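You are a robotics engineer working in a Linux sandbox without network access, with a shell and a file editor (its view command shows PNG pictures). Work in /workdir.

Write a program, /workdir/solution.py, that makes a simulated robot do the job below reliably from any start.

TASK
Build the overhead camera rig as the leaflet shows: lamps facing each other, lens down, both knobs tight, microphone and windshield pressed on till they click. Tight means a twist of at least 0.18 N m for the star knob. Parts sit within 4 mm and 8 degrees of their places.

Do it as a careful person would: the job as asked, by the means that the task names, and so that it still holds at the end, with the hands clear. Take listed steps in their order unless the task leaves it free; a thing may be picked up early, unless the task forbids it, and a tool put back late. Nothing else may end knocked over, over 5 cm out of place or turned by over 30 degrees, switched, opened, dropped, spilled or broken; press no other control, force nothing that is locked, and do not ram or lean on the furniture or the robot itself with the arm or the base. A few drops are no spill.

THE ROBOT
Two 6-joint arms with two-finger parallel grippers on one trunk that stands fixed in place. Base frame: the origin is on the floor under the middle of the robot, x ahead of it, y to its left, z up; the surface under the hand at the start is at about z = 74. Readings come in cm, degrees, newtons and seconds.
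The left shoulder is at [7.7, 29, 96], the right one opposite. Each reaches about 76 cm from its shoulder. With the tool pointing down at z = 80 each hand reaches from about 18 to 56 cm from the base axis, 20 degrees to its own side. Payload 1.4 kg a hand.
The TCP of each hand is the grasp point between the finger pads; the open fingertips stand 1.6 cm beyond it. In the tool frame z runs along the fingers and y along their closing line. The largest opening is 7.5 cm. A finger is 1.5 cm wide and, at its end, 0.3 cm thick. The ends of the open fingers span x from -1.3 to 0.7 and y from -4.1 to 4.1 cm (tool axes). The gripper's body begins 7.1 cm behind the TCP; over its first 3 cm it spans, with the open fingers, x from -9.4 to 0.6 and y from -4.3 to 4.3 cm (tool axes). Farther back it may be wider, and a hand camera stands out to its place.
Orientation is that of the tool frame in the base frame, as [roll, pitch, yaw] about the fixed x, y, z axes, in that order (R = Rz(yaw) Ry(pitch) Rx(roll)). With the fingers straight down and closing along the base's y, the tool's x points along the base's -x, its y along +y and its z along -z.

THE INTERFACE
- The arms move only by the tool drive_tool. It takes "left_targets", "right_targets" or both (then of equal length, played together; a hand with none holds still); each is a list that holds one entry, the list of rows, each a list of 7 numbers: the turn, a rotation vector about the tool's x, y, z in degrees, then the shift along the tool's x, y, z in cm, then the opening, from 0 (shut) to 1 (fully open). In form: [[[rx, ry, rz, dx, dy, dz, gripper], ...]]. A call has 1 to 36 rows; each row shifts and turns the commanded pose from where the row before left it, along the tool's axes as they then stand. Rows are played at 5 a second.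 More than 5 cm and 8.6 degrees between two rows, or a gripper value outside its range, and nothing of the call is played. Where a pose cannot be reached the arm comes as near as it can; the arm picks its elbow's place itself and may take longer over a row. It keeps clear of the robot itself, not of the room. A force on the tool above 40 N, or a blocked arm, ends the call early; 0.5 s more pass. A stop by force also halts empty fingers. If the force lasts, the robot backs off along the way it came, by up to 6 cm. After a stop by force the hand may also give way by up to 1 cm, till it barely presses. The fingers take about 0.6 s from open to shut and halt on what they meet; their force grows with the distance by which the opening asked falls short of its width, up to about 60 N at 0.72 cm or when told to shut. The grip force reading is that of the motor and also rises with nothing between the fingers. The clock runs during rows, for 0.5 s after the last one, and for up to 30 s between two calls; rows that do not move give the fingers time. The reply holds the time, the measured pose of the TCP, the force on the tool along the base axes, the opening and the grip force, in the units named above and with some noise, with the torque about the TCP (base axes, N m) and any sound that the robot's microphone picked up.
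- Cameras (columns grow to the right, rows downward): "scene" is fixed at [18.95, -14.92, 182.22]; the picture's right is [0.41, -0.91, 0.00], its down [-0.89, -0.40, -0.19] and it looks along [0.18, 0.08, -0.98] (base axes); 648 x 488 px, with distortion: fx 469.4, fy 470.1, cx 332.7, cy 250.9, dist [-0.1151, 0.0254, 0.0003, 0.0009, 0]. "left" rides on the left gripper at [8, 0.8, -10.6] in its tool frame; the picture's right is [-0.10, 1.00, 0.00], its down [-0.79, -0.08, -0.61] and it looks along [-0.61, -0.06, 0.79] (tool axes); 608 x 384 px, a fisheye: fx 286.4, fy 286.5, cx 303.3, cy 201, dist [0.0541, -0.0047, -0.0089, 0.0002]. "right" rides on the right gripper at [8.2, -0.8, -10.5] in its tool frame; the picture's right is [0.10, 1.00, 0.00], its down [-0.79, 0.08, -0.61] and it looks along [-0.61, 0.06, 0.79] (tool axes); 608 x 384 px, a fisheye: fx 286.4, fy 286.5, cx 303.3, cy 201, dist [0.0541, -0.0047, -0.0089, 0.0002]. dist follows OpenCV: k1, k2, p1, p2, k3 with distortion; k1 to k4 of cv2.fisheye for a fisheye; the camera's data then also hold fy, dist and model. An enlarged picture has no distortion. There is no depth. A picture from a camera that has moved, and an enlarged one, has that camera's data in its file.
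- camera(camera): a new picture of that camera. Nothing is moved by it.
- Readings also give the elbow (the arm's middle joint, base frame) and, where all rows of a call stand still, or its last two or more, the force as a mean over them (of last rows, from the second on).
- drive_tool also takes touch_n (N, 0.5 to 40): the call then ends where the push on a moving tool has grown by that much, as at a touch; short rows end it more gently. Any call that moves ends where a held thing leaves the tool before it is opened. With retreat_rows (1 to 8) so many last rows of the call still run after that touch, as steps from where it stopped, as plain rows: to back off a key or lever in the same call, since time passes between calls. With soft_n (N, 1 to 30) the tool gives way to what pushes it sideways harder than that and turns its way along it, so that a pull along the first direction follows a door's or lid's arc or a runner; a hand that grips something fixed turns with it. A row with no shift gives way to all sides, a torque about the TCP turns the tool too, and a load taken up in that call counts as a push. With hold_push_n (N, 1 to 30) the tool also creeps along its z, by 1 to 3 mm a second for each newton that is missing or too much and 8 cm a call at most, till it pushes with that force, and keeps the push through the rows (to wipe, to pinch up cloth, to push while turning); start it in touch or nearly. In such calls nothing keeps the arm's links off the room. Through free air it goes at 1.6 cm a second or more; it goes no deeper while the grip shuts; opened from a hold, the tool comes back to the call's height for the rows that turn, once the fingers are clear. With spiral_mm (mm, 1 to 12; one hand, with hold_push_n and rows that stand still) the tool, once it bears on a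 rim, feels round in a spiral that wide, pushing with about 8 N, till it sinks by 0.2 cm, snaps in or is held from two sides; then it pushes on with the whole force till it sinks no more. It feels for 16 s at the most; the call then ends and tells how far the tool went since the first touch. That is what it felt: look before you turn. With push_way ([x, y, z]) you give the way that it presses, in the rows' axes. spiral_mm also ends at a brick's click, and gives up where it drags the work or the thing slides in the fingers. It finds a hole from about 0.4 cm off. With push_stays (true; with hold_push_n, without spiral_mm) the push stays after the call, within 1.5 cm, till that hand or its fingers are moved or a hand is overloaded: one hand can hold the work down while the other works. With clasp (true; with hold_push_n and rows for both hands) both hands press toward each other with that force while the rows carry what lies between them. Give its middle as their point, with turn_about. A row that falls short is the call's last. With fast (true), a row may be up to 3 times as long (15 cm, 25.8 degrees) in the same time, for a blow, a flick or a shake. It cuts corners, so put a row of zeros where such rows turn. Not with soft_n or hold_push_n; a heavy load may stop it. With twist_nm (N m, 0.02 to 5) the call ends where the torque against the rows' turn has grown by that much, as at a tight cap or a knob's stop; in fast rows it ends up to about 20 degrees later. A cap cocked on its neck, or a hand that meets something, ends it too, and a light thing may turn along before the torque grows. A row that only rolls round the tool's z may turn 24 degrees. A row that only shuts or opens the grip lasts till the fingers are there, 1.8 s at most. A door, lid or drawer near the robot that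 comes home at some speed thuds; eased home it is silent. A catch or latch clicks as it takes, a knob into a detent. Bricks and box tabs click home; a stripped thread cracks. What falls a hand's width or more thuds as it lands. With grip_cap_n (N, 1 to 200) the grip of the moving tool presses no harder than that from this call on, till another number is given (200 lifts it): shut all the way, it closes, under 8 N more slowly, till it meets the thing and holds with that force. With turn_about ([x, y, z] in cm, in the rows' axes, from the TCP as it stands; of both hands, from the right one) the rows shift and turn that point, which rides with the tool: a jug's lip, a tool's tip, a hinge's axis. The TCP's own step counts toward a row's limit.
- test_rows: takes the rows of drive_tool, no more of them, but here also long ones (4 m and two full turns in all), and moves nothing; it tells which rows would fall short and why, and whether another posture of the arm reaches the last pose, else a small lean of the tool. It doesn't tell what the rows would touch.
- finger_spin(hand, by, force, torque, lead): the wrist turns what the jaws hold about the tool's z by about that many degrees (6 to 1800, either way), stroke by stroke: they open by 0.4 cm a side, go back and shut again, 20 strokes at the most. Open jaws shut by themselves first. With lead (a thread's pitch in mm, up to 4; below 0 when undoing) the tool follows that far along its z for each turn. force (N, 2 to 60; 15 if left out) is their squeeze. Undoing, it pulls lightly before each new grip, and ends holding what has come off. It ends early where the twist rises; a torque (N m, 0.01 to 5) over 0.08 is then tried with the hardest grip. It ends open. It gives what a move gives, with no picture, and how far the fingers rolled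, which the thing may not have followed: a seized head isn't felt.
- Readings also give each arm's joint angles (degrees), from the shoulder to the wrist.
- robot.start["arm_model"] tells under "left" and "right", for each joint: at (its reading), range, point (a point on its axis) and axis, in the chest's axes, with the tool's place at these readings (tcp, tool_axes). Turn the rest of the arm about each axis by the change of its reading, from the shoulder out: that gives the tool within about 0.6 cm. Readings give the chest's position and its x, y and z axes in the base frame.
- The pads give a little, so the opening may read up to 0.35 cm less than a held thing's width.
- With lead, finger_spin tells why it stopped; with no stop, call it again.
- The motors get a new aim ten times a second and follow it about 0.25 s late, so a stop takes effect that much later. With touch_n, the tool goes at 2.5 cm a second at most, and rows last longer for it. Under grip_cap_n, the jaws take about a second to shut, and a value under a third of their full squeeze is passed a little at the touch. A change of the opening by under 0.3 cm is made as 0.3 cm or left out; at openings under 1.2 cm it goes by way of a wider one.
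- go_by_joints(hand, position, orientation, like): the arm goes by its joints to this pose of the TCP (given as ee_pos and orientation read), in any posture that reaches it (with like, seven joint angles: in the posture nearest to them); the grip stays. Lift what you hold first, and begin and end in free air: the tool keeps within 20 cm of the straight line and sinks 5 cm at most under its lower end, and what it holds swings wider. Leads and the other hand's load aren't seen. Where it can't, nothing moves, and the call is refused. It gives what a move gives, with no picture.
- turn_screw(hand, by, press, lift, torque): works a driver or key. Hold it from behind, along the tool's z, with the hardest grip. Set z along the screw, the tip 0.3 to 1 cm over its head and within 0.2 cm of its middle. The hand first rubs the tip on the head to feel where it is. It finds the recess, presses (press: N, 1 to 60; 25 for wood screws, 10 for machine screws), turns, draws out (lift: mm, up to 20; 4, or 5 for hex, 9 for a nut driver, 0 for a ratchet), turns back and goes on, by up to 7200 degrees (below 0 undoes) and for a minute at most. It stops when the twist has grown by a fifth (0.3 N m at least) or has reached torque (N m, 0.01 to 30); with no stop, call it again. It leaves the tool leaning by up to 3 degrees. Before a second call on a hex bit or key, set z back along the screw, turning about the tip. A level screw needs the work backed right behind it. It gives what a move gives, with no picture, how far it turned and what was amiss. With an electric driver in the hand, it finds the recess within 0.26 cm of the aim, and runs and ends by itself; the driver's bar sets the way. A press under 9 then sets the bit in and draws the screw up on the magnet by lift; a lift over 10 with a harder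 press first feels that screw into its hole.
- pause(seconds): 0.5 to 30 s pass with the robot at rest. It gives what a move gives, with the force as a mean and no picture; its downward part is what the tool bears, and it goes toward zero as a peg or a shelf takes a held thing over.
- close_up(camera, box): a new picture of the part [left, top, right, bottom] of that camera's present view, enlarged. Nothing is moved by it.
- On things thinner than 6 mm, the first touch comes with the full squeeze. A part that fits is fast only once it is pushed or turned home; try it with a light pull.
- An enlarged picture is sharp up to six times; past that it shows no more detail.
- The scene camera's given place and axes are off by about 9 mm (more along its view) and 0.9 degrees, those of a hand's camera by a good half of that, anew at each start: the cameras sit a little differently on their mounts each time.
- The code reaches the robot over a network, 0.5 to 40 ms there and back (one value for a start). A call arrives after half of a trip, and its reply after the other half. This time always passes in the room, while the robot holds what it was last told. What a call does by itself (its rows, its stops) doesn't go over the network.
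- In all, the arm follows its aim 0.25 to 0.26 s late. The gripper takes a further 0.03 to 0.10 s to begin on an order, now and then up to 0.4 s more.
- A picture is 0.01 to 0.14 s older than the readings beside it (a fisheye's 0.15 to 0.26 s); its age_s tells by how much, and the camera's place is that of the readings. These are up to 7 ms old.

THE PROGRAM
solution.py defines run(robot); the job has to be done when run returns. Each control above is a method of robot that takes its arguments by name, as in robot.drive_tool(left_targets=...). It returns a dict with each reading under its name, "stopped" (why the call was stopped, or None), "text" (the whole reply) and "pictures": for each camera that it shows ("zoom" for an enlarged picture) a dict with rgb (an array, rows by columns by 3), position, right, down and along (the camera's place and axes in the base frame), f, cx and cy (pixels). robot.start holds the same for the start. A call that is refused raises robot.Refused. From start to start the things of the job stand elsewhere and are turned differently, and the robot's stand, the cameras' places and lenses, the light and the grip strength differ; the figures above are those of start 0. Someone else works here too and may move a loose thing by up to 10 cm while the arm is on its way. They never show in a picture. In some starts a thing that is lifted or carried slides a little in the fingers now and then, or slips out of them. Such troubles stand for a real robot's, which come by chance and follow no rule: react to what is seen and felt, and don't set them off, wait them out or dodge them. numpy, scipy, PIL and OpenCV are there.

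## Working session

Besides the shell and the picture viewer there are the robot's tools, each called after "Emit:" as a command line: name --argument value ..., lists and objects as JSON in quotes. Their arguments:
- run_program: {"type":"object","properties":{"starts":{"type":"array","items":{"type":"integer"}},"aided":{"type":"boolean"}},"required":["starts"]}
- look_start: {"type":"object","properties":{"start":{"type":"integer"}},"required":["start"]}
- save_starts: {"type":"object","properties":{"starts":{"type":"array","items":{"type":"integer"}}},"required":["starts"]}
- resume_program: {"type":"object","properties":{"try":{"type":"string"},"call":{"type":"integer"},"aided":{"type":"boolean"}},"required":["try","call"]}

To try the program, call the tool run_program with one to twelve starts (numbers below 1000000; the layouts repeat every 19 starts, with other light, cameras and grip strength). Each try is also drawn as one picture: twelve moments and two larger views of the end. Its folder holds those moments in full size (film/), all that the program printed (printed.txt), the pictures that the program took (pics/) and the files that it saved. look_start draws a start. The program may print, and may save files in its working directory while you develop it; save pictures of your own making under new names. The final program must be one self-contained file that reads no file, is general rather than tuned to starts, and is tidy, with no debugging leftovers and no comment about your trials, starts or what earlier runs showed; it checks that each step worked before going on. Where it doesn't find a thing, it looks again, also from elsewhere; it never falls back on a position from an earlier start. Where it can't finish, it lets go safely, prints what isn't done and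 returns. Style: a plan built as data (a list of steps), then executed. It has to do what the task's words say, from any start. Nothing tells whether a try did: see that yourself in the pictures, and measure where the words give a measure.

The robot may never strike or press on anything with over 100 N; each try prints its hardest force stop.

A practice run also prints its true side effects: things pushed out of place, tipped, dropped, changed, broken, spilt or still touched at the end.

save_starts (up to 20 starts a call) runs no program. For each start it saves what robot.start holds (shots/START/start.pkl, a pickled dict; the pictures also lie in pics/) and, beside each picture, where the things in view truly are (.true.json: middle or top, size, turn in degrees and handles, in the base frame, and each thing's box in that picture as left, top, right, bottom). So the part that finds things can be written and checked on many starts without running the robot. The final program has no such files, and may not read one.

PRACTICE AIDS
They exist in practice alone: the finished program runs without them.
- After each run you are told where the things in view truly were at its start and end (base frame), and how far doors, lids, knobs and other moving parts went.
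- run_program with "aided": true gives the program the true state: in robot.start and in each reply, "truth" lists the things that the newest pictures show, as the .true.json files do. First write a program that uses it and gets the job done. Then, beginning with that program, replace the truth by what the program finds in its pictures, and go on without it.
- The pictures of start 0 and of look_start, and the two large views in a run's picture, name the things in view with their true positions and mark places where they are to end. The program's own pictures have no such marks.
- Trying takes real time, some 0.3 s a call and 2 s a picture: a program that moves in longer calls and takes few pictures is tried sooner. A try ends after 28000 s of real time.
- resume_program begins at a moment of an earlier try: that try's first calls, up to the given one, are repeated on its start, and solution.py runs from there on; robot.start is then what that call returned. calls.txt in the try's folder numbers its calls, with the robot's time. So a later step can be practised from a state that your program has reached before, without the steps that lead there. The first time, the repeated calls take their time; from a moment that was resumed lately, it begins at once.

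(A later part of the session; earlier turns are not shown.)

View /workdir/tmp/a.png

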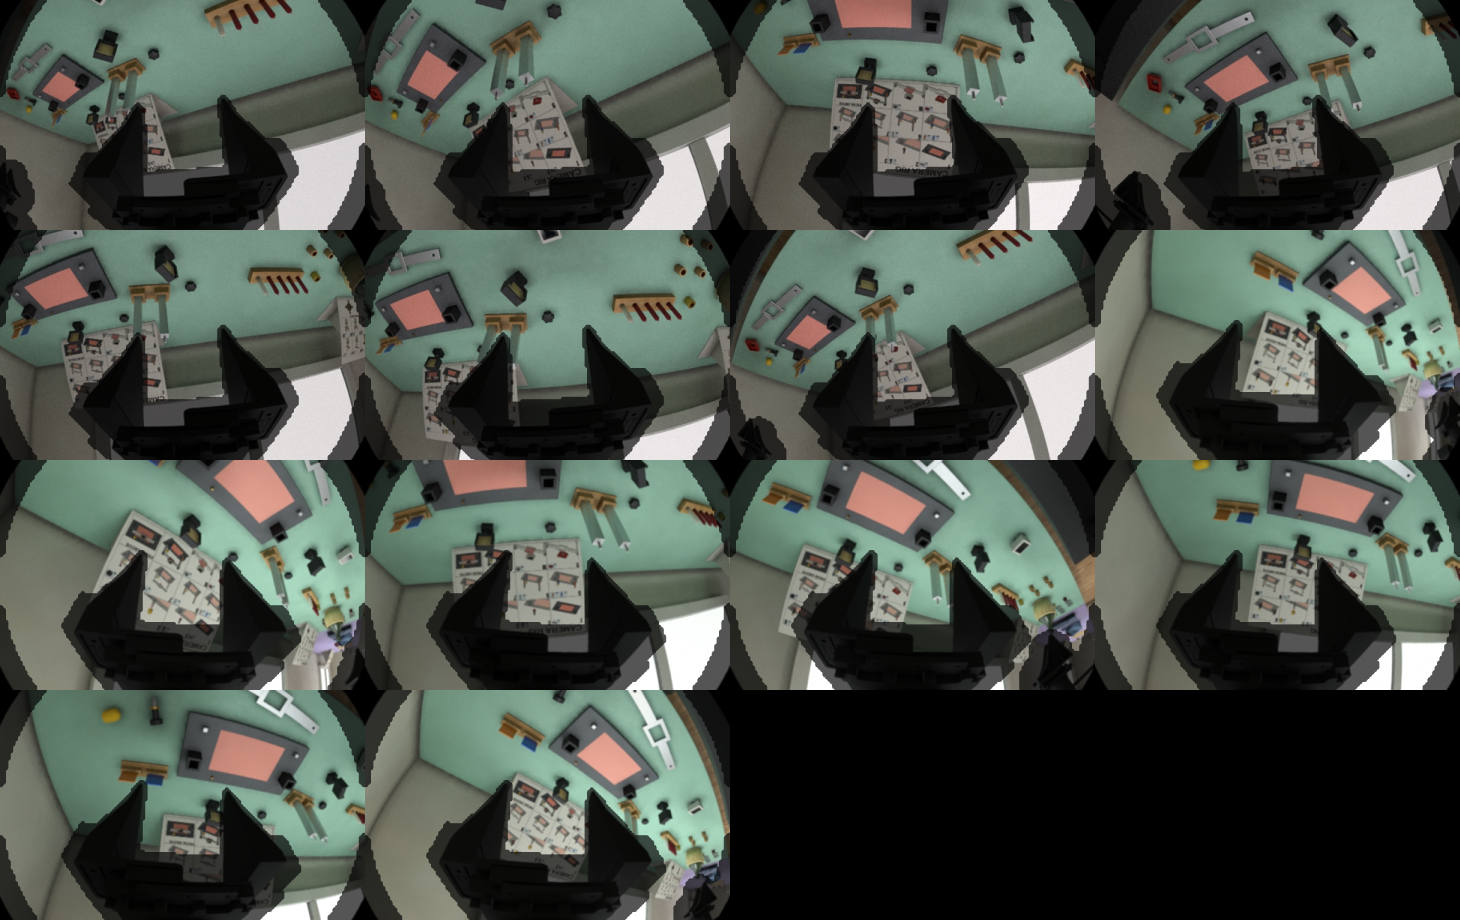

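```bash
cd /workdir; wc -l dev/src/*.py; cat dev/src/a_geom.py dev/src/b_parts.py
```

```text
  231 dev/src/a_geom.py
  154 dev/src/b_parts.py
  236 dev/src/c_arm.py
  240 dev/src/d_lens.py
  148 dev/src/e_find.py
  325 dev/src/f_plan.py
  112 dev/src/g_robot.py
  181 dev/src/h_eyes.py
  128 dev/src/i_hands.py
   86 dev/src/j_plan.py
   16 dev/src/y_exp.py
   87 dev/src/z_debug.py
 1944 total
"""Builds the overhead camera rig of the leaflet with two arms.

The hands' cameras survey the table and calibrate the arms against the rig's base. For each step
of PLAN the part is found, a grasp is chosen that suits both its present and its final place (by
way of the table if none does), and the part is lined up by sight, seated by feel and inspected.
Lengths are in cm, angles in degrees, forces in N. A pose is a 4 x 4 matrix.
"""
from contextlib import contextmanager, nullcontext
from copy import copy
from dataclasses import dataclass
from functools import cached_property

import cv2
import numpy as np
from scipy import linalg, ndimage
from scipy.sparse.csgraph import dijkstra
from scipy.spatial import ConvexHull
from scipy.spatial.transform import Rotation

TABLE = 74.0
UP = np.array([0.0, 0.0, 1.0])


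class Mishap(Exception):
    """Something did not go as planned; the step is tried again."""


# ---------------------------------------------------------------------------------- geometry

def pose(position=(0, 0, 0), rotation=None):
    position = np.asarray(position, float)
    T = np.tile(np.eye(4), position.shape[:-1] + (1, 1))
    T[..., :3, 3] = position
    if rotation is not None:
        T[..., :3, :3] = rotation
    return T


def at(x=0, y=0, z=0):
    return pose(np.stack(np.broadcast_arrays(x, y, z), -1))


def turn(axis, angle):
    angle = np.radians(angle)
    T = np.tile(np.eye(4), np.shape(angle) + (1, 1))
    i, j = (axis + 1) % 3, (axis + 2) % 3
    T[..., i, i] = T[..., j, j] = np.cos(angle)
    T[..., j, i] = np.sin(angle)
    T[..., i, j] = -np.sin(angle)
    return T


def rx(angle):
    return turn(0, angle)


def ry(angle):
    return turn(1, angle)


def rz(angle):
    return turn(2, angle)


def inv(T):
    R = np.swapaxes(T[..., :3, :3], -1, -2)
    return pose(-(R @ T[..., :3, 3:])[..., 0], R)


def apply(T, points):
    """Points given in the frame T (or in each of many frames), in T's parent frame."""
    points = np.asarray(points, float)
    shift = T[..., :3, 3] if points.ndim == 1 else T[..., None, :3, 3]
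    return points @ np.swapaxes(T[..., :3, :3], -1, -2) + shift


def delta(A, B):
    """The shift and the rotation vector that lead from A to B, in A's axes."""
    D = inv(A) @ B
    return np.concatenate([D[..., :3, 3], Rotation.from_matrix(D[..., :3, :3]).as_rotvec(degrees=True)], -1)


def motion(d):
    """The pose that a shift and a rotation vector lead to."""
    d = np.array(d, float)
    return pose(d[..., :3], Rotation.from_rotvec(d[..., 3:], degrees=True).as_matrix())


def length(v):
    return np.linalg.norm(v, axis=-1)


def unit(v):
    return v / (length(v)[..., None] + 1e-12)


def angle_between(a, b):
    return np.degrees(np.arccos(np.clip((unit(a) * unit(b)).sum(-1), -1, 1)))


def combine(A, B):
    """Every pose of A followed by every pose of B."""
    return (np.reshape(A, (-1, 1, 4, 4)) @ np.reshape(B, (1, -1, 4, 4))).reshape(-1, 4, 4)


def grid(*axes):
    return np.stack(np.meshgrid(*axes, indexing='ij'), -1).astype(float)


# ------------------------------------------------------------------------------------ shapes

COLOURS = {
    'table': (135, 175, 148), 'plate': (78, 78, 80), 'black': (38, 38, 38), 'pink': (225, 150, 135),
    'red': (160, 45, 42), 'yellow': (185, 150, 25), 'white': (205, 203, 195), 'wood': (175, 135, 80),
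    'brass': (170, 135, 45), 'grey': (105, 103, 105), 'blue': (45, 85, 175), 'orange': (205, 115, 35),
    'led': (130, 120, 70), 'screen': None, 'steel': None, 'hole': None}
MATERIALS = list(COLOURS)


def box(x, y, z, rounding=0):
    """The corners of a box; x and y are either widths or ranges."""
    x, y = [(-a / 2, a / 2) if np.isscalar(a) else a for a in (x, y)]
    corners = grid(x, y, z).reshape(-1, 3)
    if not rounding:
        return corners
    outward = np.sign(corners - corners.mean(0))[:, None]
    octant = unit(np.array([[1, 0, 0], [0, 1, 0], [0, 0, 1], [7, 4, 0], [4, 7, 0], [7, 0, 4],
                            [4, 0, 7], [0, 7, 4], [0, 4, 7], [1, 1, 1]]))
    return (corners[:, None] + rounding * outward * (octant - 1)).reshape(-1, 3)


def lathe(*profile, sides=24):
    """A solid of revolution about z, from pairs of radius and height."""
    return apply(rz((np.arange(sides) + .5) * 360 / sides), [[r, 0, z] for r, z in profile]).reshape(-1, 3)


def walls(outer, inner, z):
    (X, Y), (x, y) = np.divide(outer, 2), np.divide(inner, 2)
    return [box((-X, -x), (-Y, Y), z), box((x, X), (-Y, Y), z), box((-X, X), (y, Y), z), box((-X, X), (-Y, -y), z)]


def twice(solids, x=0, y=0):
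    """The solids moved by x and y, and their mirror images (across x, unless y is given)."""
    mirror = [1, -1, 1] if y else [-1, 1, 1]
    return [(s + [x, y, 0]) * m for s in solids for m in (1, mirror)]


class Shape:
    """A union of convex solids, given as lists of corner points under the names of their materials."""

    def __init__(self, **solids):
        pieces = [(points, name) for name, group in solids.items() for points in group]
        self.solids = [points for points, _ in pieces]
        self.material = np.array([MATERIALS.index(name) for _, name in pieces])
        self.corners = np.vstack(self.solids)
        edges, normals, planes, offset = [], [], [], 0
        for points in self.solids:
            hull = ConvexHull(points)
            faces = hull.equations
            planes.append(faces[np.unique(faces.round(4) + 0.0, axis=0, return_index=True)[1]])
            for i, neighbours in enumerate(hull.neighbors):
                for k, j in enumerate(neighbours):
                    if j > i and faces[i, :3] @ faces[j, :3] < .9999:
                        edges.append(np.delete(hull.simplices[i], k) + offset)
                        normals.append(faces[[i, j], :3])
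            offset += len(points)
        self.edges, self.normals, self.planes = np.array(edges), np.array(normals), np.vstack(planes)
        self.crease = (self.normals[:, 0] * self.normals[:, 1]).sum(1) < .77
        self.owner = np.repeat(np.arange(len(planes)), [len(p) for p in planes])
        self.first = np.searchsorted(self.owner, np.arange(len(planes)))
        self.low, self.high = self.corners.min(0), self.corners.max(0)
        self.middle = (self.low + self.high) / 2
        self.radius = length(self.corners - self.middle).max()
        self.bounds = box(*zip(self.low, self.high))
        self.blocks = []
        for points in self.solids:
            middle, half = (points.max(0) + points.min(0)) / 2, np.ptp(points, axis=0) / 2
            reach = length((points - middle)[:, :2]).max()
            self.blocks.append((middle, half, reach if np.pi * reach ** 2 < 4 * half[0] * half[1] else 0))

    def cast(self, origin, rays):
        """Distance, face normal and material where each ray first meets the shape."""
        slope = rays @ self.planes[:, :3].T
        t = -(self.planes[:, :3] @ origin + self.planes[:, 3]) / np.where(slope == 0, 1e-12, slope)
        entering = np.where(slope < 0, t, -1e9)
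        near = np.maximum.reduceat(entering, self.first, axis=1)
        far = np.minimum.reduceat(np.where(slope >= 0, t, 1e9), self.first, axis=1)
        near = np.where((near < far) & (near > 0), near, np.inf)
        solid = near.argmin(1)
        face = np.where(self.owner == solid[:, None], entering, -np.inf).argmax(1)
        return near.min(1), self.planes[face, :3], self.material[solid]

    def outside(self, points):
        """How far the points lie outside the nearest solid's faces; negative within."""
        heights = points @ self.planes[:, :3].T + self.planes[:, 3]
        return np.maximum.reduceat(heights, self.first, axis=-1).min(-1)

    def distance(self, points):
        """The points' signed distance from the boxes and cylinders that enclose the solids."""
        nearest = np.inf
        for middle, half, radius in self.blocks:
            d = np.abs(points - middle) - half
            if radius:
                d = np.stack([length((points - middle)[..., :2]) - radius, d[..., 2]], -1)
            nearest = np.minimum(nearest, length(np.maximum(d, 0)) + np.minimum(d.max(-1), 0))
        return nearest

    def outline(self):
        """Small balls (x, y, z, radius) along the edges of the shape's bounding box."""
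        axes = [np.linspace(a, b, int((b - a) / 1.5) + 2) for a, b in zip(self.low + .1, self.high - .1)]
        points = grid(*axes).reshape(-1, 3)
        on_edge = (np.abs(points - self.middle) > self.high - self.middle - .11).sum(1) > 1
        return np.c_[points[on_edge], np.full(on_edge.sum(), .1)]


class Frame:
    """A pose relative to a parent frame (or to the robot's base), with or without a shape."""

    def __init__(self, T, parent=None, shape=None):
        self.T, self.parent, self.shape = T, parent, shape

    @property
    def world(self):
        return self.T if self.parent is None else self.parent.world @ self.T

    def rides_on(self, frame):
        return self is frame or (self.parent is not None and self.parent.rides_on(frame))

    def attach(self, parent):
        self.T = self.world if parent is None else inv(parent.world) @ self.world
        self.parent = parent


# ------------------------------------------------------------------------------------- parts

def pinch(spot, width, closing, cost=0.0, above=-9.0, within=9.0):
    """Grasps of a spot from all around one closing line ('x', '-x', 'y', '-y' or 'z' of the part).

    The fingertips stay `above` a height, and `within` a distance past the spot sideways, where a
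    table may be. Gives each tool pose with its width and cost."""
    line = {'x': rz(90), '-x': rz(-90), 'y': rz(0), '-y': rz(180), 'z': rx(90)}[closing]
    grasps = []
    for tilt in (180,) if closing == 'z' else range(0, 360, 5):
        T = ry(tilt) @ at(z=-.4)
        tips = apply(T, [[.6, 0, 1.6], [-.75, 0, 1.6]])
        way = np.sign(T[0, 2].round(3))
        back = max(0, (way * tips[:, 0]).max() - within)
        up = max(0, above - spot[2] - tips[:, 2].min())
        grasps.append((pose(spot) @ line @ at(-way * back, 0, up) @ T, width, cost))
    return grasps


@dataclass(eq=False)
class Kind:
    """A sort of thing. Its frame has z up as it is built in, and its origin in the middle of its foot."""
    name: str
    shape: Shape
    colours: list        # the colour classes by which it is found
    folds: int           # its symmetry about z
    rests: list          # the ways it can lie on the table, the usual one first
    grasps: list = ()
    squeeze: float = 60
    depth: float = 0     # how far it sinks from first meeting its seat
    push: float = 8
    clicks: bool = False
    mouths: tuple = (0,)    # where along its x it meets its seat

    def __post_init__(self):
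        self.symmetries = rz(np.arange(self.folds) * 360 / self.folds)
        self.round = self.folds > 6
        self.rests = [at(*-apply(R, self.shape.middle)[:2], -apply(R, self.shape.corners)[:, 2].min()) @ R
                      for R in self.rests]

    @cached_property
    def holds(self):
        """The grasps in which the pads, and only they, touch the part: tool poses, widths and costs."""
        pad = grid(np.arange(.6, -8, -.2), [1], np.arange(1.6, -6, -.2)).reshape(-1, 3)
        pad = pad[pad[:, 0] > np.interp(pad[:, 2], [-5.6, -4.3, -1.6, 1.6], [-9.4, -6.3, -3.2, -.75])]
        palm = np.array(PALM_BALLS)
        holds = []
        for T, width, cost in self.grasps:
            gaps = np.array([self.shape.outside(apply(T, pad * [1, side * width / 2, 1])) for side in (1, -1)])
            patch = pad[(gaps.max(0) < .12) & (pad[:, 2] > -2)]
            if len(patch) > 5 and gaps.min() > -.07 and (self.shape.distance(apply(T, palm[:, :3])) > palm[:, 3]).all():
                holds.append((T, width, cost + .5 / length(patch.std(0))))
        return tuple(map(np.array, zip(*holds)))


def star():
    """The knob's six lobes, as three crossed slabs."""
    lobe = [apply(rz(a), [r, 0, z]) for r, a in [(1.6, 0), (1.53, 9), (1.53, -9), (1.29, 28), (1.29, -28)]
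            for z in (.67, 1.75)]
    return [apply(rz([a, a + 180]), lobe).reshape(-1, 3) for a in (30, 90, 150)]


UPRIGHT, INVERTED = rz(0), rx(180)

BASE = Kind('base', Shape(
    plate=[box(17, 32, (0, 1.65), .2)],
    pink=[box((-5.86, 4.72), 17.04, (1, 1.66))],
    black=twice(walls((3.16, 3.16), (2.08, 2.08), (1.65, 5.4)), 1.94, 13),
    steel=twice([lathe((.85, 1.65), (.85, 2.55), (.58, 3), sides=4)], -5.5, 12),
    brass=[lathe((.35, 1.65), (.35, 2), (.22, 2.4), sides=16) + [6.75, -7, 0]]), ['pink'], 1, [UPRIGHT])

POST_BLOCK = Kind('post block', Shape(
    wood=[box(11.6, 5.6, (0, .56))] + twice(walls((4, 4), (2.36, 2.36), (.56, 2.76)), 3.3)), ['wood'], 2, [UPRIGHT])

FILTER_BLOCK = Kind('filter block', Shape(
    wood=[box(12.4, 4.4, (0, .56))] + twice(walls((5.6, 1.76), (4.45, .45), (.56, 2.18)), 3.3)), ['wood', 'blue'], 2, [UPRIGHT])

MICROPHONE = Kind('microphone', Shape(
    black=[lathe((1.4, 0), (1.4, 1)), lathe((1, 1), (.7, 1.3)), lathe((.7, 1), (.7, 3.4))],
    brass=[lathe((1.03, 3.4), (1.03, 3.8))],
    grey=[lathe((.7, 3.8), (.7, 5.7), (.48, 6))]), ['black', 'pale', 'wood'], 36, [ry(97), UPRIGHT],
    pinch((0, 0, 4.9), 1.4, 'y', above=3.95, within=.55) + pinch((0, 0, 2.3), 1.4, 'y', within=.8)
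    + pinch((0, 0, .6), 2.8, 'y', above=.2, within=1.1) + pinch((0, 0, 3.6), 2.06, 'y', 1, within=.7),
    depth=.75, push=30, clicks=True)

WINDSHIELD = Kind('windshield', Shape(
    yellow=[lathe((1.32, 0), (1.5, .3), (1.5, 2.63), (1.22, 3.34), (.61, 3.75), (.1, 3.8))],
    hole=[lathe((.76, -.01), (.76, .1))]), ['yellow'], 36, [ry(90), UPRIGHT],
    pinch((0, 0, 1.6), 3, 'y', within=1.1) + pinch((0, 0, 1.9), 3.7, 'z', 3), depth=2.2, push=30, clicks=True)

LAMP = Kind('lamp', Shape(
    black=[box(3.4, 3.4, (0, 1.9), .06), box(5, (-1.3, .6), (3.8, 8), .15), box(5, (.6, 1.35), (3.7, 4.1))]
    + twice([box((2.17, 2.5), (.6, 1.35), (4.1, 7.9)), box((1.78, 2.17), (1.04, 1.35), (4.1, 7.62))]),
    steel=[lathe((.5, 1.9), (.5, 3.8), sides=12)],
    led=[box(4.3, (.5, .62), (4.2, 7.7))]), ['black'], 1, [UPRIGHT, rx(84), rx(-87), ry(96), ry(-96), INVERTED],
    [g for sign in ('', '-') for g in pinch((0, -.1, 6.3), 5, sign + 'x', within=1)
     + pinch((0, -.35, 7.4), 1.9, sign + 'y', .7, above=6.8) + pinch((0, 0, 1), 3.4, sign + 'y', 1, above=.3)
     + pinch((0, 0, 1), 3.4, sign + 'x', 1, above=.3)], depth=1.35, push=12)

BLUE_FILTER, ORANGE_FILTER = [Kind(
    colour + ' filter', Shape(**{colour: [box(4.2, .3, (0, 5.8))]}), [like], 2, [rx(90), rx(-90)],
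    pinch((0, 0, 5), .3, 'y', above=4.25) + pinch((0, 0, 5), 4.2, 'x', 4, above=4.25),
    squeeze=25, depth=3.9, push=9) for colour, like in (('blue', 'blue'), ('orange', 'wood'))]

POST = Kind('post', Shape(
    steel=[box(2, 2, (0, 15)), lathe((.3, 15), (.3, 16.6), (.18, 16.8), sides=12)]), ['pale'], 4, [ry(90)],
    [g for z in (7.5, 10, 12, 13.8) for g in pinch((0, 0, z), 2, 'y', .05 * z, within=.8)], depth=3.75, push=10)

BAR = Kind('cross bar', Shape(
    steel=walls((7.05, 5.5), (4.8, 3.6), (0, 1)) + twice([box((3.5, 14.6), 2.55, (0, 1))]),
    hole=twice([lathe((.38, .9), (.38, 1.005), sides=16)], 13)), ['pale'], 2, [UPRIGHT],
    [g for x in (0, 2, -2) for g in pinch((x, 0, .5), 5.5, 'y', .6 * abs(x), above=.15)]
    + [g for x in (5.5, -5.5) for g in pinch((x, 0, .5), 2.55, 'y', 5, above=.15)]
    + [g for y in (2, -2) for g in pinch((0, y, .5), 7.05, 'x', 4, above=.15)], depth=1.8, mouths=(-13, 13))

KNOB = Kind('star knob', Shape(
    black=[lathe((.88, 0), (.88, .67), sides=16)] + star()), ['black'], 6, [UPRIGHT, INVERTED],
    pinch((0, 0, 1.2), 2.8, 'x', above=.35), depth=.8, push=5)

CRADLE = Kind('cradle', Shape(
    red=walls((6.7, 4.9), (6, 4.22), (1.4, 2.4)) + walls((6.7, 4.9), (2.74, 2.74), (1, 1.4))
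    + walls((4.6, 3.4), (2.74, 2.74), (0, 1))), ['red'], 2, [UPRIGHT, INVERTED],
    pinch((0, 0, 1.8), 4.9, 'y', above=1.25) + pinch((0, 0, 1.8), 6.7, 'x', 1.5, above=1.25), depth=1)

CAMERA = Kind('camera', Shape(
    white=[box(5.8, 4, (1, 3.79), .4)], screen=[box(4.4, 3, (3.6, 3.8))],
    black=[lathe((1.2, 0), (1.2, 1))]), ['pale', 'black'], 2, [UPRIGHT, INVERTED, rx(90), rx(-90)],
    pinch((0, 0, 2.8), 4, 'y', above=2.25) + pinch((0, 0, 2.8), 5.8, 'x', .3, above=2.25), depth=2)


# What is to be found, the more striking things first, and the blocks in whose slots some of them stand.
INVENTORY = [POST_BLOCK, FILTER_BLOCK, CRADLE, WINDSHIELD, BAR, LAMP, LAMP, CAMERA, MICROPHONE, KNOB, KNOB,
             BLUE_FILTER, ORANGE_FILTER, POST, POST]
BLOCK_OF = {POST: POST_BLOCK, BLUE_FILTER: FILTER_BLOCK, ORANGE_FILTER: FILTER_BLOCK}
SLOTS = at([-3.3, 3.3], 0, .6)


class Thing(Frame):
    """A thing on the table or in the rig. Its stance gives the covariance with which it may lie off its pose."""

    def __init__(self, kind, T, parent=None, stance=None):
        super().__init__(T, parent, kind.shape)
        self.kind, self.stance = kind, stance
        self.rivals = []    # other poses that a closer look may yet bear out

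    @property
    def middle(self):
        return apply(self.world, self.shape.middle)

    @property
    def region(self):
        return self.middle + 1.2 * (apply(self.world, self.shape.bounds) - self.middle)
```

```bash
cd /workdir; cat dev/src/c_arm.py dev/src/d_lens.py
```

```text
# -------------------------------------------------------------------------------------- arms

JOINT_LOW = np.array([-148, -88, 22, -88, 15, -118])
JOINT_HIGH = np.array([173, 118, 145, 88, 165, 118])
STIFFNESS = np.radians([80, 80, 80, 10, 10, 10])        # N m per degree by which a joint is held off its aim
FRICTION = np.array([.15, .25, .3, .3, .35, .3])        # how far each joint trails its aim in free air
FULL_GAP = 7.5


def links(side, q):
    """The frames of the six links and of the tool, for one set of joint angles or for many."""
    q = np.moveaxis(q, -1, 0)
    frames = [at(6, 30 * side, 96) @ rz(-side * q[0])]
    for joint in (at(2) @ ry(q[1]), at(z=26.4) @ ry(q[2] - 90), at(24.5, 0, 6) @ ry(q[3]),
                  at(7.4) @ rz(side * (q[4] - 90)), rx(-side * q[5]), at(16.63, 0, -4.4) @ ry(90)):
        frames.append(frames[-1] @ joint)
    return frames


def joints_for(side, T):
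    """Inverse kinematics. A pose out of reach gives a straight elbow, which lies outside the limits."""
    wrist = apply(T, [-4.4, 0, -16.63]) - [6, 30 * side, 96]
    bearing = np.degrees(np.arctan2(wrist[..., 1], wrist[..., 0]))
    R = rz(-bearing) @ T @ ry(-90)
    pitch = (np.arctan2(-R[..., 2, 0], R[..., 0, 0]) + np.pi / 2) % (2 * np.pi) - np.pi / 2
    yaw, roll = np.arcsin(np.clip(R[..., 1, 0], -1, 1)), np.arctan2(-R[..., 1, 2], R[..., 1, 1])
    out = length(wrist[..., :2]) - 2 - 7.4 * np.cos(pitch)
    up = wrist[..., 2] + 7.4 * np.sin(pitch)
    upper, fore = 26.4, np.hypot(24.5, 6)
    bend = np.arccos(np.clip((out ** 2 + up ** 2 - upper ** 2 - fore ** 2) / (2 * upper * fore), -1, 1))
    shoulder = np.arctan2(out, up) - np.arctan2(fore * np.sin(bend), upper + fore * np.cos(bend))
    elbow = bend + np.arctan2(6, 24.5)
    return np.degrees(np.stack([-side * np.radians(bearing), shoulder, elbow, pitch - shoulder - elbow + np.pi / 2,
                                np.pi / 2 + side * yaw, -side * roll], -1))


def slack(q):
    """The distance to the nearest joint limit."""
    return np.minimum(q - JOINT_LOW, JOINT_HIGH - q).min(-1)


def joint_axes(side):
    """For each link: about which of its axes it turns, and which way."""
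    return [(2, -side), (1, 1), (1, 1), (1, 1), (2, side), (0, -side)]


def joint_torques(side, q, point, force, twist):
    """The torques that exert a force at a point, and a twist about the vertical."""
    return np.array([sign * (np.cross(point - T[:3, 3], force) / 100 + twist * UP) @ T[:3, axis]
                     for T, (axis, sign) in zip(links(side, q), joint_axes(side))])


def gravity_torques(side, q):
    frames = links(side, q)
    masses = [(1.47, (0, 0, 13)), (.98, (12, 0, 5.4)), (.47, (5, 0, 5)), (.4, (2, 0, 0)), (.75, (8.5, 0, -.3))]
    total, moment, weight = np.zeros(np.shape(q)), 0, 0
    for j in range(5, 0, -1):
        mass, centre = masses[j - 1]
        moment, weight = moment + mass * apply(frames[j], centre), weight + mass
        axis, sign = joint_axes(side)[j]
        lever = moment - weight * frames[j][..., :3, 3]
        total[..., j] = sign * (np.cross(lever, -.0981 * UP) * frames[j][..., :3, axis]).sum(-1)
    return total


def finger_shape(gap):
    sections = [box((-.57, .64), (0, .29), (1.58, 1.58)), box((-2.96, .85), (.01, .63), (-1.36, -1.36)),
                box((-7.3, .95), (.24, 2.52), (-6.2, -6.2))]
    return Shape(black=twice([np.vstack(sections[:2]), np.vstack(sections[1:])], y=max(gap, .02) / 2))


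def palm_shape(gap):
    """The rest of the hand, roughly: it only serves to tell what is hidden."""
    return Shape(black=twice([box((-9.4, 1.1), (.05, 2.7), (-7, -4.6))], y=max(gap, .02) / 2)
                 + [box((-9.4, 1.1), 9, (-8.6, -6.2)), lathe((3, -19), (3, -8), sides=8) - [4.4, 0, 0]])


def finger_balls(gap):
    """Balls (x, y, z, radius) that fill the fingers. For many gaps, a set of balls for each."""
    rows = [(1.45, .15, -.6, 3), (.7, .2, -1.2, 3), (0, .25, -1.7, 4), (-.8, .3, -2.3, 4), (-1.7, .35, -3, 4),
            (-2.8, .6, -3.9, 4), (-4.2, .9, -5.3, 4), (-5.9, 1.25, -8.3, 5)]
    balls = np.array([(x, side * (r - .03 * min(z, 0)), z, r) for z, r, heel, count in rows
                      for x in np.linspace(heel, min(.45, .95 - r), count) for side in (1, -1)])
    return balls + np.multiply.outer(gap, np.sign(balls) * [0, .5, 0, 0])


PALM_BALLS = [(x, y, -8.2, 1.9) for x in (-8.2, -5.7, -3.1, -.6) for y in (-3.1, 0, 3.1)] + [
    (-4.4, 0, z, 4) for z in (-11, -14, -17)] + [(x, 0, -12.2, 1.3) for x in (.5, 3, 5.5)]
LINK_BALLS = {2: [(x, 0, 6, 4.8) for x in (6, 12, 18, 24.5)], 3: [(7.4, 0, 6.5, 5), (3.5, 0, 3, 4.5)]}


class Arm:
    """One arm: where its tool truly is for given motor readings, learnt from what its camera sees."""

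    # Uncertainty of the arm's footing (6), joint zeros (6), sag per N m (6) and camera mount (6).
    PRIOR = np.array([1.5, 1.5, 1.5, 1.5, 1.5, 1.5] + [2.5] * 6 + [.01, .1, .1, .25, .6, .3] + [.6] * 3 + [1] * 3)
    USUAL = np.array([0] * 12 + [0, .07, .07, .2, .5, 0] + [0] * 6, float)
    # How far a single pose strays from the learnt model.
    STRAY = np.array([.08] * 3 + [.15] * 3)

    def __init__(self, name, start):
        self.name, self.side = name, 1 if name == 'left' else -1
        self.lens = Lens(start['pictures'][name])
        self.errors, self.doubt = self.USUAL.copy(), np.diag(self.PRIOR ** 2)
        self.sightings, self.mount_sighting = [], None
        self.correction = np.eye(4)
        self.tool = Frame(np.eye(4))
        self.fingers, self.palm = Frame(np.eye(4), self.tool), Frame(np.eye(4), self.tool)
        self.held, self.opening, self.gap = None, 1.0, None
        self.aim, self.lead = None, np.zeros(6)     # the motors' aim as a pose, and how far friction keeps it ahead
        self.located = False                        # whether the hand's pose has been seen since it last travelled
        self.read(start)
        self.given_mount = inv(self.reading) @ self.lens.given_pose
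        self.camera = Frame(self.given_mount, self.tool)

    def read(self, reply):
        R = Rotation.from_euler('xyz', reply[self.name + '_orientation'], degrees=True).as_matrix()
        self.reading = pose(reply[self.name + '_ee_pos'], R)
        self.q = joints_for(self.side, self.reading)
        self.force = np.array(reply[self.name + '_force'])  #dbg
        self.torque = np.array(reply[self.name + '_torque'])
        if self.aim is None or reply.get('stopped'):
            self.aim = self.reading
        ahead = joints_for(self.side, self.aim) - self.q
        self.lead = np.clip(ahead, -FRICTION, FRICTION)
        self.strain = STIFFNESS * (ahead - self.lead)
        self.tool.T = self.correction @ self.bent_pose()
        gap = reply[self.name + '_finger_gap']
        if self.gap is None or abs(gap - self.gap) > .02:
            self.gap, self.fingers.shape, self.palm.shape = gap, finger_shape(gap), palm_shape(gap)

    def footing(self, errors):
        foot = at(6, 30 * self.side, 96)
        return foot @ motion(errors[:6]) @ inv(foot)

    def true_links(self, q, errors=None):
        errors = self.errors if errors is None else errors
        bent = q + errors[6:12] + errors[12:18] * gravity_torques(self.side, q)
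        return [self.footing(errors) @ frame for frame in links(self.side, bent)]

    def true_pose(self, q, errors=None):
        return self.true_links(q, errors)[-1]

    def bent_pose(self):
        """The tool's present pose by the model, with the arm bent by what it presses on."""
        return self.true_pose(self.q - self.errors[12:18] * self.strain)

    def feel_free(self):
        """Takes it that the hand touches nothing, so that only friction keeps the joints from their aim."""
        self.aim, self.strain = links(self.side, self.q + self.lead)[-1], np.zeros(6)
        self.tool.T = self.correction @ self.bent_pose()

    def solve(self, T):
        """The motor angles that bring the tool to the true pose T."""
        bent = joints_for(self.side, inv(self.correction @ self.footing(self.errors)) @ T)
        q = bent - self.errors[6:12]
        for _ in range(2):
            q = bent - self.errors[6:12] - self.errors[12:18] * gravity_torques(self.side, q)
        return q

    def slack(self, q):
        return np.minimum(slack(q), slack(q + self.errors[6:12]))

    def balls(self, q, gap, load=None):
        """Balls that fill the hand, its load and the forearm, for each set of joint angles."""
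        frames = self.true_links(q)
        lens = apply(self.given_mount, [0, 0, -1.5])
        groups = [(frames[6], finger_balls(gap)), (frames[6], np.array(PALM_BALLS + [(*lens, 2.7)]))]
        groups += [(frames[j], np.array(balls)) for j, balls in LINK_BALLS.items()]
        if load is not None:
            balls = load.shape.outline()
            groups.append((frames[6] @ load.T, balls))
        placed = []
        for frame, balls in groups:
            centres = apply(self.correction @ frame, balls[..., :3])
            placed.append(np.concatenate([centres, np.broadcast_to(balls[..., 3:], centres.shape[:-1] + (1,))], -1))
        return np.concatenate(placed, -2)

    def bulk(self):
        """A few large balls that enclose the arm as it stands."""
        frames = self.true_links(self.q)
        parts = {1: [(0, 0, z, 6) for z in (9, 18, 26.4)], **LINK_BALLS,
                 6: [(-1, 0, -1, 5.2), (-4.4, 0, -7, 8), (-4.4, 0, -15, 5), (7, 0, -11.5, 4.5)]}
        return np.array([(*apply(frames[j], ball[:3]), ball[3]) for j, balls in parts.items() for ball in balls])

    def screen(self):
        """Balls that fill what of the arm may hide things from the other arm's camera, but for the fingers."""
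        fingers = len(finger_balls(self.gap))
        return np.vstack([self.balls(self.q, self.gap)[fingers:], self.bulk()[:3]])

    def camera_pose(self, q, errors):
        return self.true_pose(q, errors) @ self.given_mount @ motion(errors[18:])

    def camera_jacobian(self, q, onward=np.eye(4)):
        """How a frame that rides on the camera moves with each of the errors."""
        here = self.camera_pose(q, self.errors) @ onward
        moved = [self.camera_pose(q, self.errors + 1e-3 * step) @ onward for step in np.eye(24)]
        return np.stack([delta(here, there) for there in moved], -1) * 1e3

    def uncertainty(self, onward):
        """The covariance of the present pose of a frame that rides on the camera."""
        J = self.camera_jacobian(self.q, onward)
        return 2 * (J @ self.doubt @ J.T + np.diag(self.STRAY ** 2))

    def pixels(self, points):
        return self.lens.project(apply(inv(self.camera.world), points))

    def learn(self):
        """Fits the arm's errors to all sightings: motor angles, the camera's pose there, and its covariance."""
        for _ in range(3):
            H = np.diag(self.PRIOR ** -2.0)
            b = H @ (self.USUAL - self.errors)
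            if self.mount_sighting:
                seen, covariance = self.mount_sighting
                weight = np.linalg.inv(covariance)
                H[18:, 18:] += weight
                b[18:] += weight @ (delta(self.given_mount, seen) - self.errors[18:])
            if self.sightings:
                q, seen, covariance = map(np.array, zip(*self.sightings))
                misses, J = delta(self.camera_pose(q, self.errors), seen), self.camera_jacobian(q)
                weights = np.linalg.inv(covariance + np.diag(self.STRAY ** 2))
                surprise = np.einsum('ni,nij,nj->n', misses, weights, misses)
                weights /= (1 + surprise / max(20, 3 * np.median(surprise)))[:, None, None]
                H += np.einsum('nia,nij,njb->ab', J, weights, J, optimize=True)
                b += np.einsum('nia,nij,nj->a', J, weights, misses, optimize=True)
            self.doubt = np.linalg.inv(H)
            self.errors = self.errors + self.doubt @ b
        self.camera.T = self.given_mount @ motion(self.errors[18:])
        self.correct(self.bent_pose())

    def correct(self, T):
        """Takes T as the tool's present pose, and nearby poses as off by the same amount."""
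        self.correction = T @ inv(self.bent_pose())
        self.tool.T = T


# ------------------------------------------------------------------------------------ vision

class Lens:
    """The projection of a picture: fisheye, or pinhole for an enlarged one."""

    def __init__(self, picture):
        axes = np.array([picture['right'], picture['down'], picture['along']]).T
        self.given_pose = pose(picture['position'], Rotation.from_matrix(axes).as_matrix())
        self.focal = np.array([picture['f'], picture.get('fy', picture['f'])])
        self.centre = np.array([picture['cx'], picture['cy']])
        self.size = np.array(picture['rgb'].shape[1::-1])
        self.fisheye = np.r_[picture['dist'][::-1], 1] if picture.get('model') == 'fisheye' else None

    def project(self, points):
        if self.fisheye is None:
            return points[..., :2] / np.maximum(points[..., 2:], 1e-3) * self.focal + self.centre
        off_axis = np.minimum(np.arctan2(length(points[..., :2]), points[..., 2]), 1.5)[..., None]
        return unit(points[..., :2]) * off_axis * np.polyval(self.fisheye, off_axis ** 2) * self.focal + self.centre

    def rays(self, pixels):
        flat = (pixels - self.centre) / self.focal
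        if self.fisheye is None:
            return unit(np.concatenate([flat, np.ones_like(flat[..., :1])], -1))
        off_axis = radius = length(flat)[..., None]
        for _ in range(6):
            off_axis = radius / np.polyval(self.fisheye, off_axis ** 2)
        return np.concatenate([unit(flat) * np.sin(off_axis), np.cos(off_axis)], -1)

    def shows(self, pixels, border=0):
        return ((pixels >= border) & (pixels <= self.size - 1 - border)).all(-1)


MIX = np.array([[1 / 3, 1 / 3, 1 / 3], [1.5, -1.5, 0], [-.5, -.5, 1]], np.float32)
TINTS = np.array([colour or [np.nan] * 3 for colour in COLOURS.values()]) @ MIX.T


def sample(image, pixels):
    """The image's values at an array of pixel positions."""
    flat = np.asarray(pixels, np.float32).reshape(-1, 2)
    padded = np.resize(flat, (len(flat) // 512 + 1, 512, 2))
    values = cv2.remap(image, padded, None, cv2.INTER_LINEAR, borderMode=cv2.BORDER_REPLICATE)
    return values.reshape(-1, *image.shape[2:])[:len(flat)].reshape(pixels.shape[:-1] + image.shape[2:])


def cast(frames, origin, rays):
    """Distance, normal, material and index of the shaped frame that each ray meets first."""
    distance, normal = np.full(len(rays), np.inf), np.zeros((len(rays), 3))
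    material, index = np.zeros(len(rays), int), np.full(len(rays), -1)
    for i, frame in enumerate(frames):
        T = frame.world
        centre = apply(T, frame.shape.middle) - origin
        near = np.flatnonzero(centre @ centre - np.maximum(rays @ centre, 0) ** 2 < frame.shape.radius ** 2)
        if len(near):
            t, n, m = frame.shape.cast(apply(inv(T), origin), rays[near] @ T[:3, :3])
            first = t < distance[near]
            near = near[first]
            distance[near], normal[near], material[near], index[near] = t[first], n[first] @ T[:3, :3].T, m[first], i
    return distance, normal, material, index


def screened(eye, points, balls):
    """Whether any of the balls lies between the eye and each point."""
    rays, centres = points - eye, balls[:, :3] - eye[..., None, :]
    along = ((centres * rays[..., None, :]).sum(-1) / (rays ** 2).sum(-1)[..., None]).clip(0, 1)
    return (length(centres - along[..., None] * rays[..., None, :]) < balls[:, 3]).any(-1)


@dataclass
class Edges:
    """Points on the visible edges of one thing in one view."""
    view: 'View'
    thing: Frame
    points: np.ndarray      # in the thing's frame
    pixels: np.ndarray
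    normals: np.ndarray
    contrast: np.ndarray    # the expected step in colour along each normal; zero where unknown
    scale: float            # pixels per cm

    def match(self, reach):
        """Finds each point's edge in the picture within `reach` cm, favouring a shift that all agree on."""
        R = int(np.clip(reach * self.scale, 3, 70))
        steps, along = np.arange(-R, R + 1), self.normals[:, ::-1] * [1, -1]
        lines = self.pixels[:, None] + np.arange(-R - 1, R + 2)[:, None] * self.normals[:, None]
        profile = sum(sample(self.view.features, lines + a * along[:, None]) for a in (-2, 0, 2)) / 3
        slope = (profile[:, 2:] - profile[:, :-2]) / (profile[..., :1].mean(1, keepdims=True) + 20)
        expected = length(self.contrast)[:, None]
        response = np.where(expected > 0, (slope * unit(self.contrast)[:, None]).sum(2), length(slope))
        strength = np.clip((response - .02) / (.06 + .1 * expected), 0, 1) * np.where(expected > 0, 1, .6)
        rows, centre, width = np.arange(len(lines)), 0, R
        if R > 6:
            width = max(R // 3, 3)
            shifts = grid(*[np.linspace(-.75 * R, .75 * R, 19)] * 2).reshape(-1, 2)
            offsets = np.clip(np.round(shifts @ self.normals.T), -R, R).astype(int)
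            blurred = ndimage.uniform_filter1d(ndimage.maximum_filter1d(strength, width), width)
            votes = blurred[rows, offsets + R].mean(1) * (1 - .15 * (length(shifts) / R) ** 2)
            centre = offsets[votes.argmax(), :, None]
        peak = response == ndimage.maximum_filter1d(response, 3)
        peak[:, [0, -1]] = False
        merit = peak * (strength + .3 * response) * np.exp(-((steps - centre) / width) ** 2)
        j = merit.argmax(1).clip(1, 2 * R - 1)
        before, top, after = response[rows, j - 1], response[rows, j], response[rows, j + 1]
        offset = steps[j] + np.clip(.5 * (before - after) / np.minimum(before - 2 * top + after, -1e-6), -.5, .5)
        self.found = self.pixels + offset[:, None] * self.normals
        self.weight = strength[rows, j] * peak[rows, j]
        self.noise, self.width = .45 + .012 * self.scale, width

    def misses(self):
        return ((self.found - self.view.pixels(apply(self.thing.world, self.points))) * self.normals).sum(1)

    def hits(self):
        return (np.minimum(3 * self.weight, 1) * (np.abs(self.misses()) < 2.2 * self.noise)).sum()

    def jacobian(self, frames):
        points = apply(self.thing.world, self.points)
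        moved = self.view.pixels(points + 1e-3 * np.eye(3)[:, None]) - self.view.pixels(points)
        gradient = (moved * self.normals).sum(2).T * 1e3
        J = np.zeros((len(points), len(frames), 6))
        for i, frame in enumerate(frames):
            sign = self.thing.rides_on(frame) - self.view.camera.rides_on(frame)
            if sign:
                T = frame.world
                local = gradient @ T[:3, :3]
                J[:, i] = sign * np.c_[local, np.radians(np.cross(apply(inv(T), points), local))]
        return J.reshape(len(points), -1)


class View:
    """One picture, with the frame of the camera that took it and the balls that fill the other arm."""

    def __init__(self, picture, arm, screen):
        self.screen = screen
        self.lens, self.rgb = Lens(picture), picture['rgb'].astype(np.float32)
        self.features = cv2.GaussianBlur(self.rgb, (0, 0), .8) @ MIX.T
        self.arm, self.q, self.camera, self.hand = arm, arm.q, arm.camera, [arm.fingers, arm.palm]

    def freeze(self):
        """Leaves the view where it was taken, so that it stays true when the arm moves on."""
        camera = Frame(self.camera.world)
        self.hand = [Frame(inv(camera.T) @ part.world, camera, part.shape) for part in self.hand]
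        self.camera = camera
        return self

    def pixels(self, points):
        return self.lens.project(apply(inv(self.camera.world), points))

    def edges(self, thing, others, spacing=5):
        shape, T, eye = thing.shape, thing.world, self.camera.world[:3, 3]
        scale = self.lens.focal[0] / length(apply(T, shape.middle) - eye)
        facing = ((apply(inv(T), eye) - shape.corners[shape.edges[:, 0]])[:, None] * shape.normals).sum(2) > 0
        ends = apply(T, shape.corners)[shape.edges[(facing[:, 0] != facing[:, 1]) | (shape.crease & facing.all(1))]]
        spans = length(unit(ends[:, 0] - eye) - unit(ends[:, 1] - eye)) * self.lens.focal[0]
        counts = (spans / max(spacing, scale / 6) + np.arange(len(ends)) * .618 % 1).astype(int)
        edge = np.repeat(np.arange(len(ends)), counts)
        share = (np.arange(len(edge)) - (np.cumsum(counts) - counts)[edge] + .5) / counts[edge]
        tangents = (ends[:, 1] - ends[:, 0])[edge]
        points = ends[edge, 0] + tangents * share[:, None]
        inside = self.lens.shows(self.pixels(points), 4) & ~screened(eye, points, self.screen)
        points, tangents = points[inside], unit(tangents[inside])
        across = unit(np.cross(points - eye, tangents))
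        frames = list(dict.fromkeys([thing, *others, *self.hand]))
        (d1, n1, m1, _), (d2, n2, m2, _) = [cast(frames, eye, unit(points + a * across - eye)) for a in (.004, -.004)]
        seen = (np.maximum(d1, d2) > length(points - eye) - .05) & (
            (m1 != m2) | ((n1 * n2).sum(1) < .85) | (np.abs(np.minimum(d1, 1e3) - np.minimum(d2, 1e3)) > .25))
        if seen.sum() < 4:
            return None
        points, tangents, across, a, b = points[seen], tangents[seen], across[seen], TINTS[m1[seen]], TINTS[m2[seen]]
        pixels = self.pixels(points)
        normals = unit(self.pixels(points + .01 * tangents) - pixels)[:, ::-1] * [1, -1]
        normals *= np.sign(((self.pixels(points + .01 * across) - pixels) * normals).sum(1))[:, None]
        contrast = np.nan_to_num((a - b) / ((a + b)[:, :1] / 2 + 20))
        contrast[length(contrast) < .3] = 0
        return Edges(self, thing, apply(inv(T), points), pixels, normals, contrast, scale)


def spread(frame, shift, turning, axes=np.eye(4)):
    """A covariance of a frame's pose in its own axes, from standard deviations along the given axes."""
    R = np.kron(np.eye(2), frame.world[:3, :3].T @ axes[:3, :3])
    return R @ np.diag(np.r_[np.broadcast_to(shift, 3), np.broadcast_to(turning, 3)] ** 2.0) @ R.T


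def on_table(frame, shift=1.0, yaw=12.0):
    return spread(frame, (shift, shift, .02), (.2, .2, yaw))


def in_slot(frame):
    return spread(frame, (.15, .15, .05), (2, 2, 3))


def in_hand(frame):
    """The pads fix a part along their closing line; it can slide and swivel between them."""
    return spread(frame, (.4, .08, .4), (2, 8, 2), frame.parent.world)


def in_seat(frame):
    return spread(frame, .3, 4)


def in_place(frame):
    return spread(frame, .03, .5)


@dataclass
class Fit:
    support: dict       # per thing: the share of its edges that the pictures bear out
    clearest: dict      # the same in the one picture that shows it best
    information: dict   # per frame: what the pictures alone tell about it

    def covariance(self, frame):
        return np.linalg.inv(self.information[frame] + 1e-3 * np.eye(6))


def fit(views, things, others, priors, reaches=(.5, .2, .08, .05)):
    """Moves the frames in `priors` (frame: covariance) till the things' edges lie on those in the pictures."""
    frames = list(priors)
    starts = [frame.T for frame in frames]
    prior = linalg.block_diag(*[np.linalg.inv(priors[frame]) for frame in frames])
    for reach in reaches:
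        found = [e for view in views for thing in things if (e := view.edges(thing, [*things, *others]))]
        for edges in found:
            edges.match(reach)
        for relax in (.5, .3, .2, .12):
            H, b = np.zeros_like(prior), np.zeros(len(prior))
            for edges in found:
                misses, J = edges.misses(), edges.jacobian(frames)
                tolerance = max(relax * edges.width, 1.5 * edges.noise)
                if relax == .5:
                    tolerance += np.median(np.abs(misses))
                weight = edges.weight / (1 + (misses / tolerance) ** 2) ** 2 / edges.noise ** 2
                weight *= min(1, 50 / len(misses))
                H, b = H + J.T @ (J * weight[:, None]), b + J.T @ (misses * weight)
            drift = np.concatenate([delta(start, frame.T) for start, frame in zip(starts, frames)])
            for frame, step in zip(frames, np.linalg.solve(H + prior, b - prior @ drift).reshape(-1, 6)):
                frame.T = frame.T @ motion(step)
    support, clearest = {}, {}
    for thing in things:
        hits, counts = np.array([(0, 0)] + [(e.hits(), len(e.points)) for e in found if e.thing is thing]).T
        support[thing], clearest[thing] = hits.sum() / (counts.sum() + 5), (hits / (counts + 15)).max()
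    return Fit(support, clearest, {frame: H[6 * i:6 * i + 6, 6 * i:6 * i + 6] for i, frame in enumerate(frames)})
```

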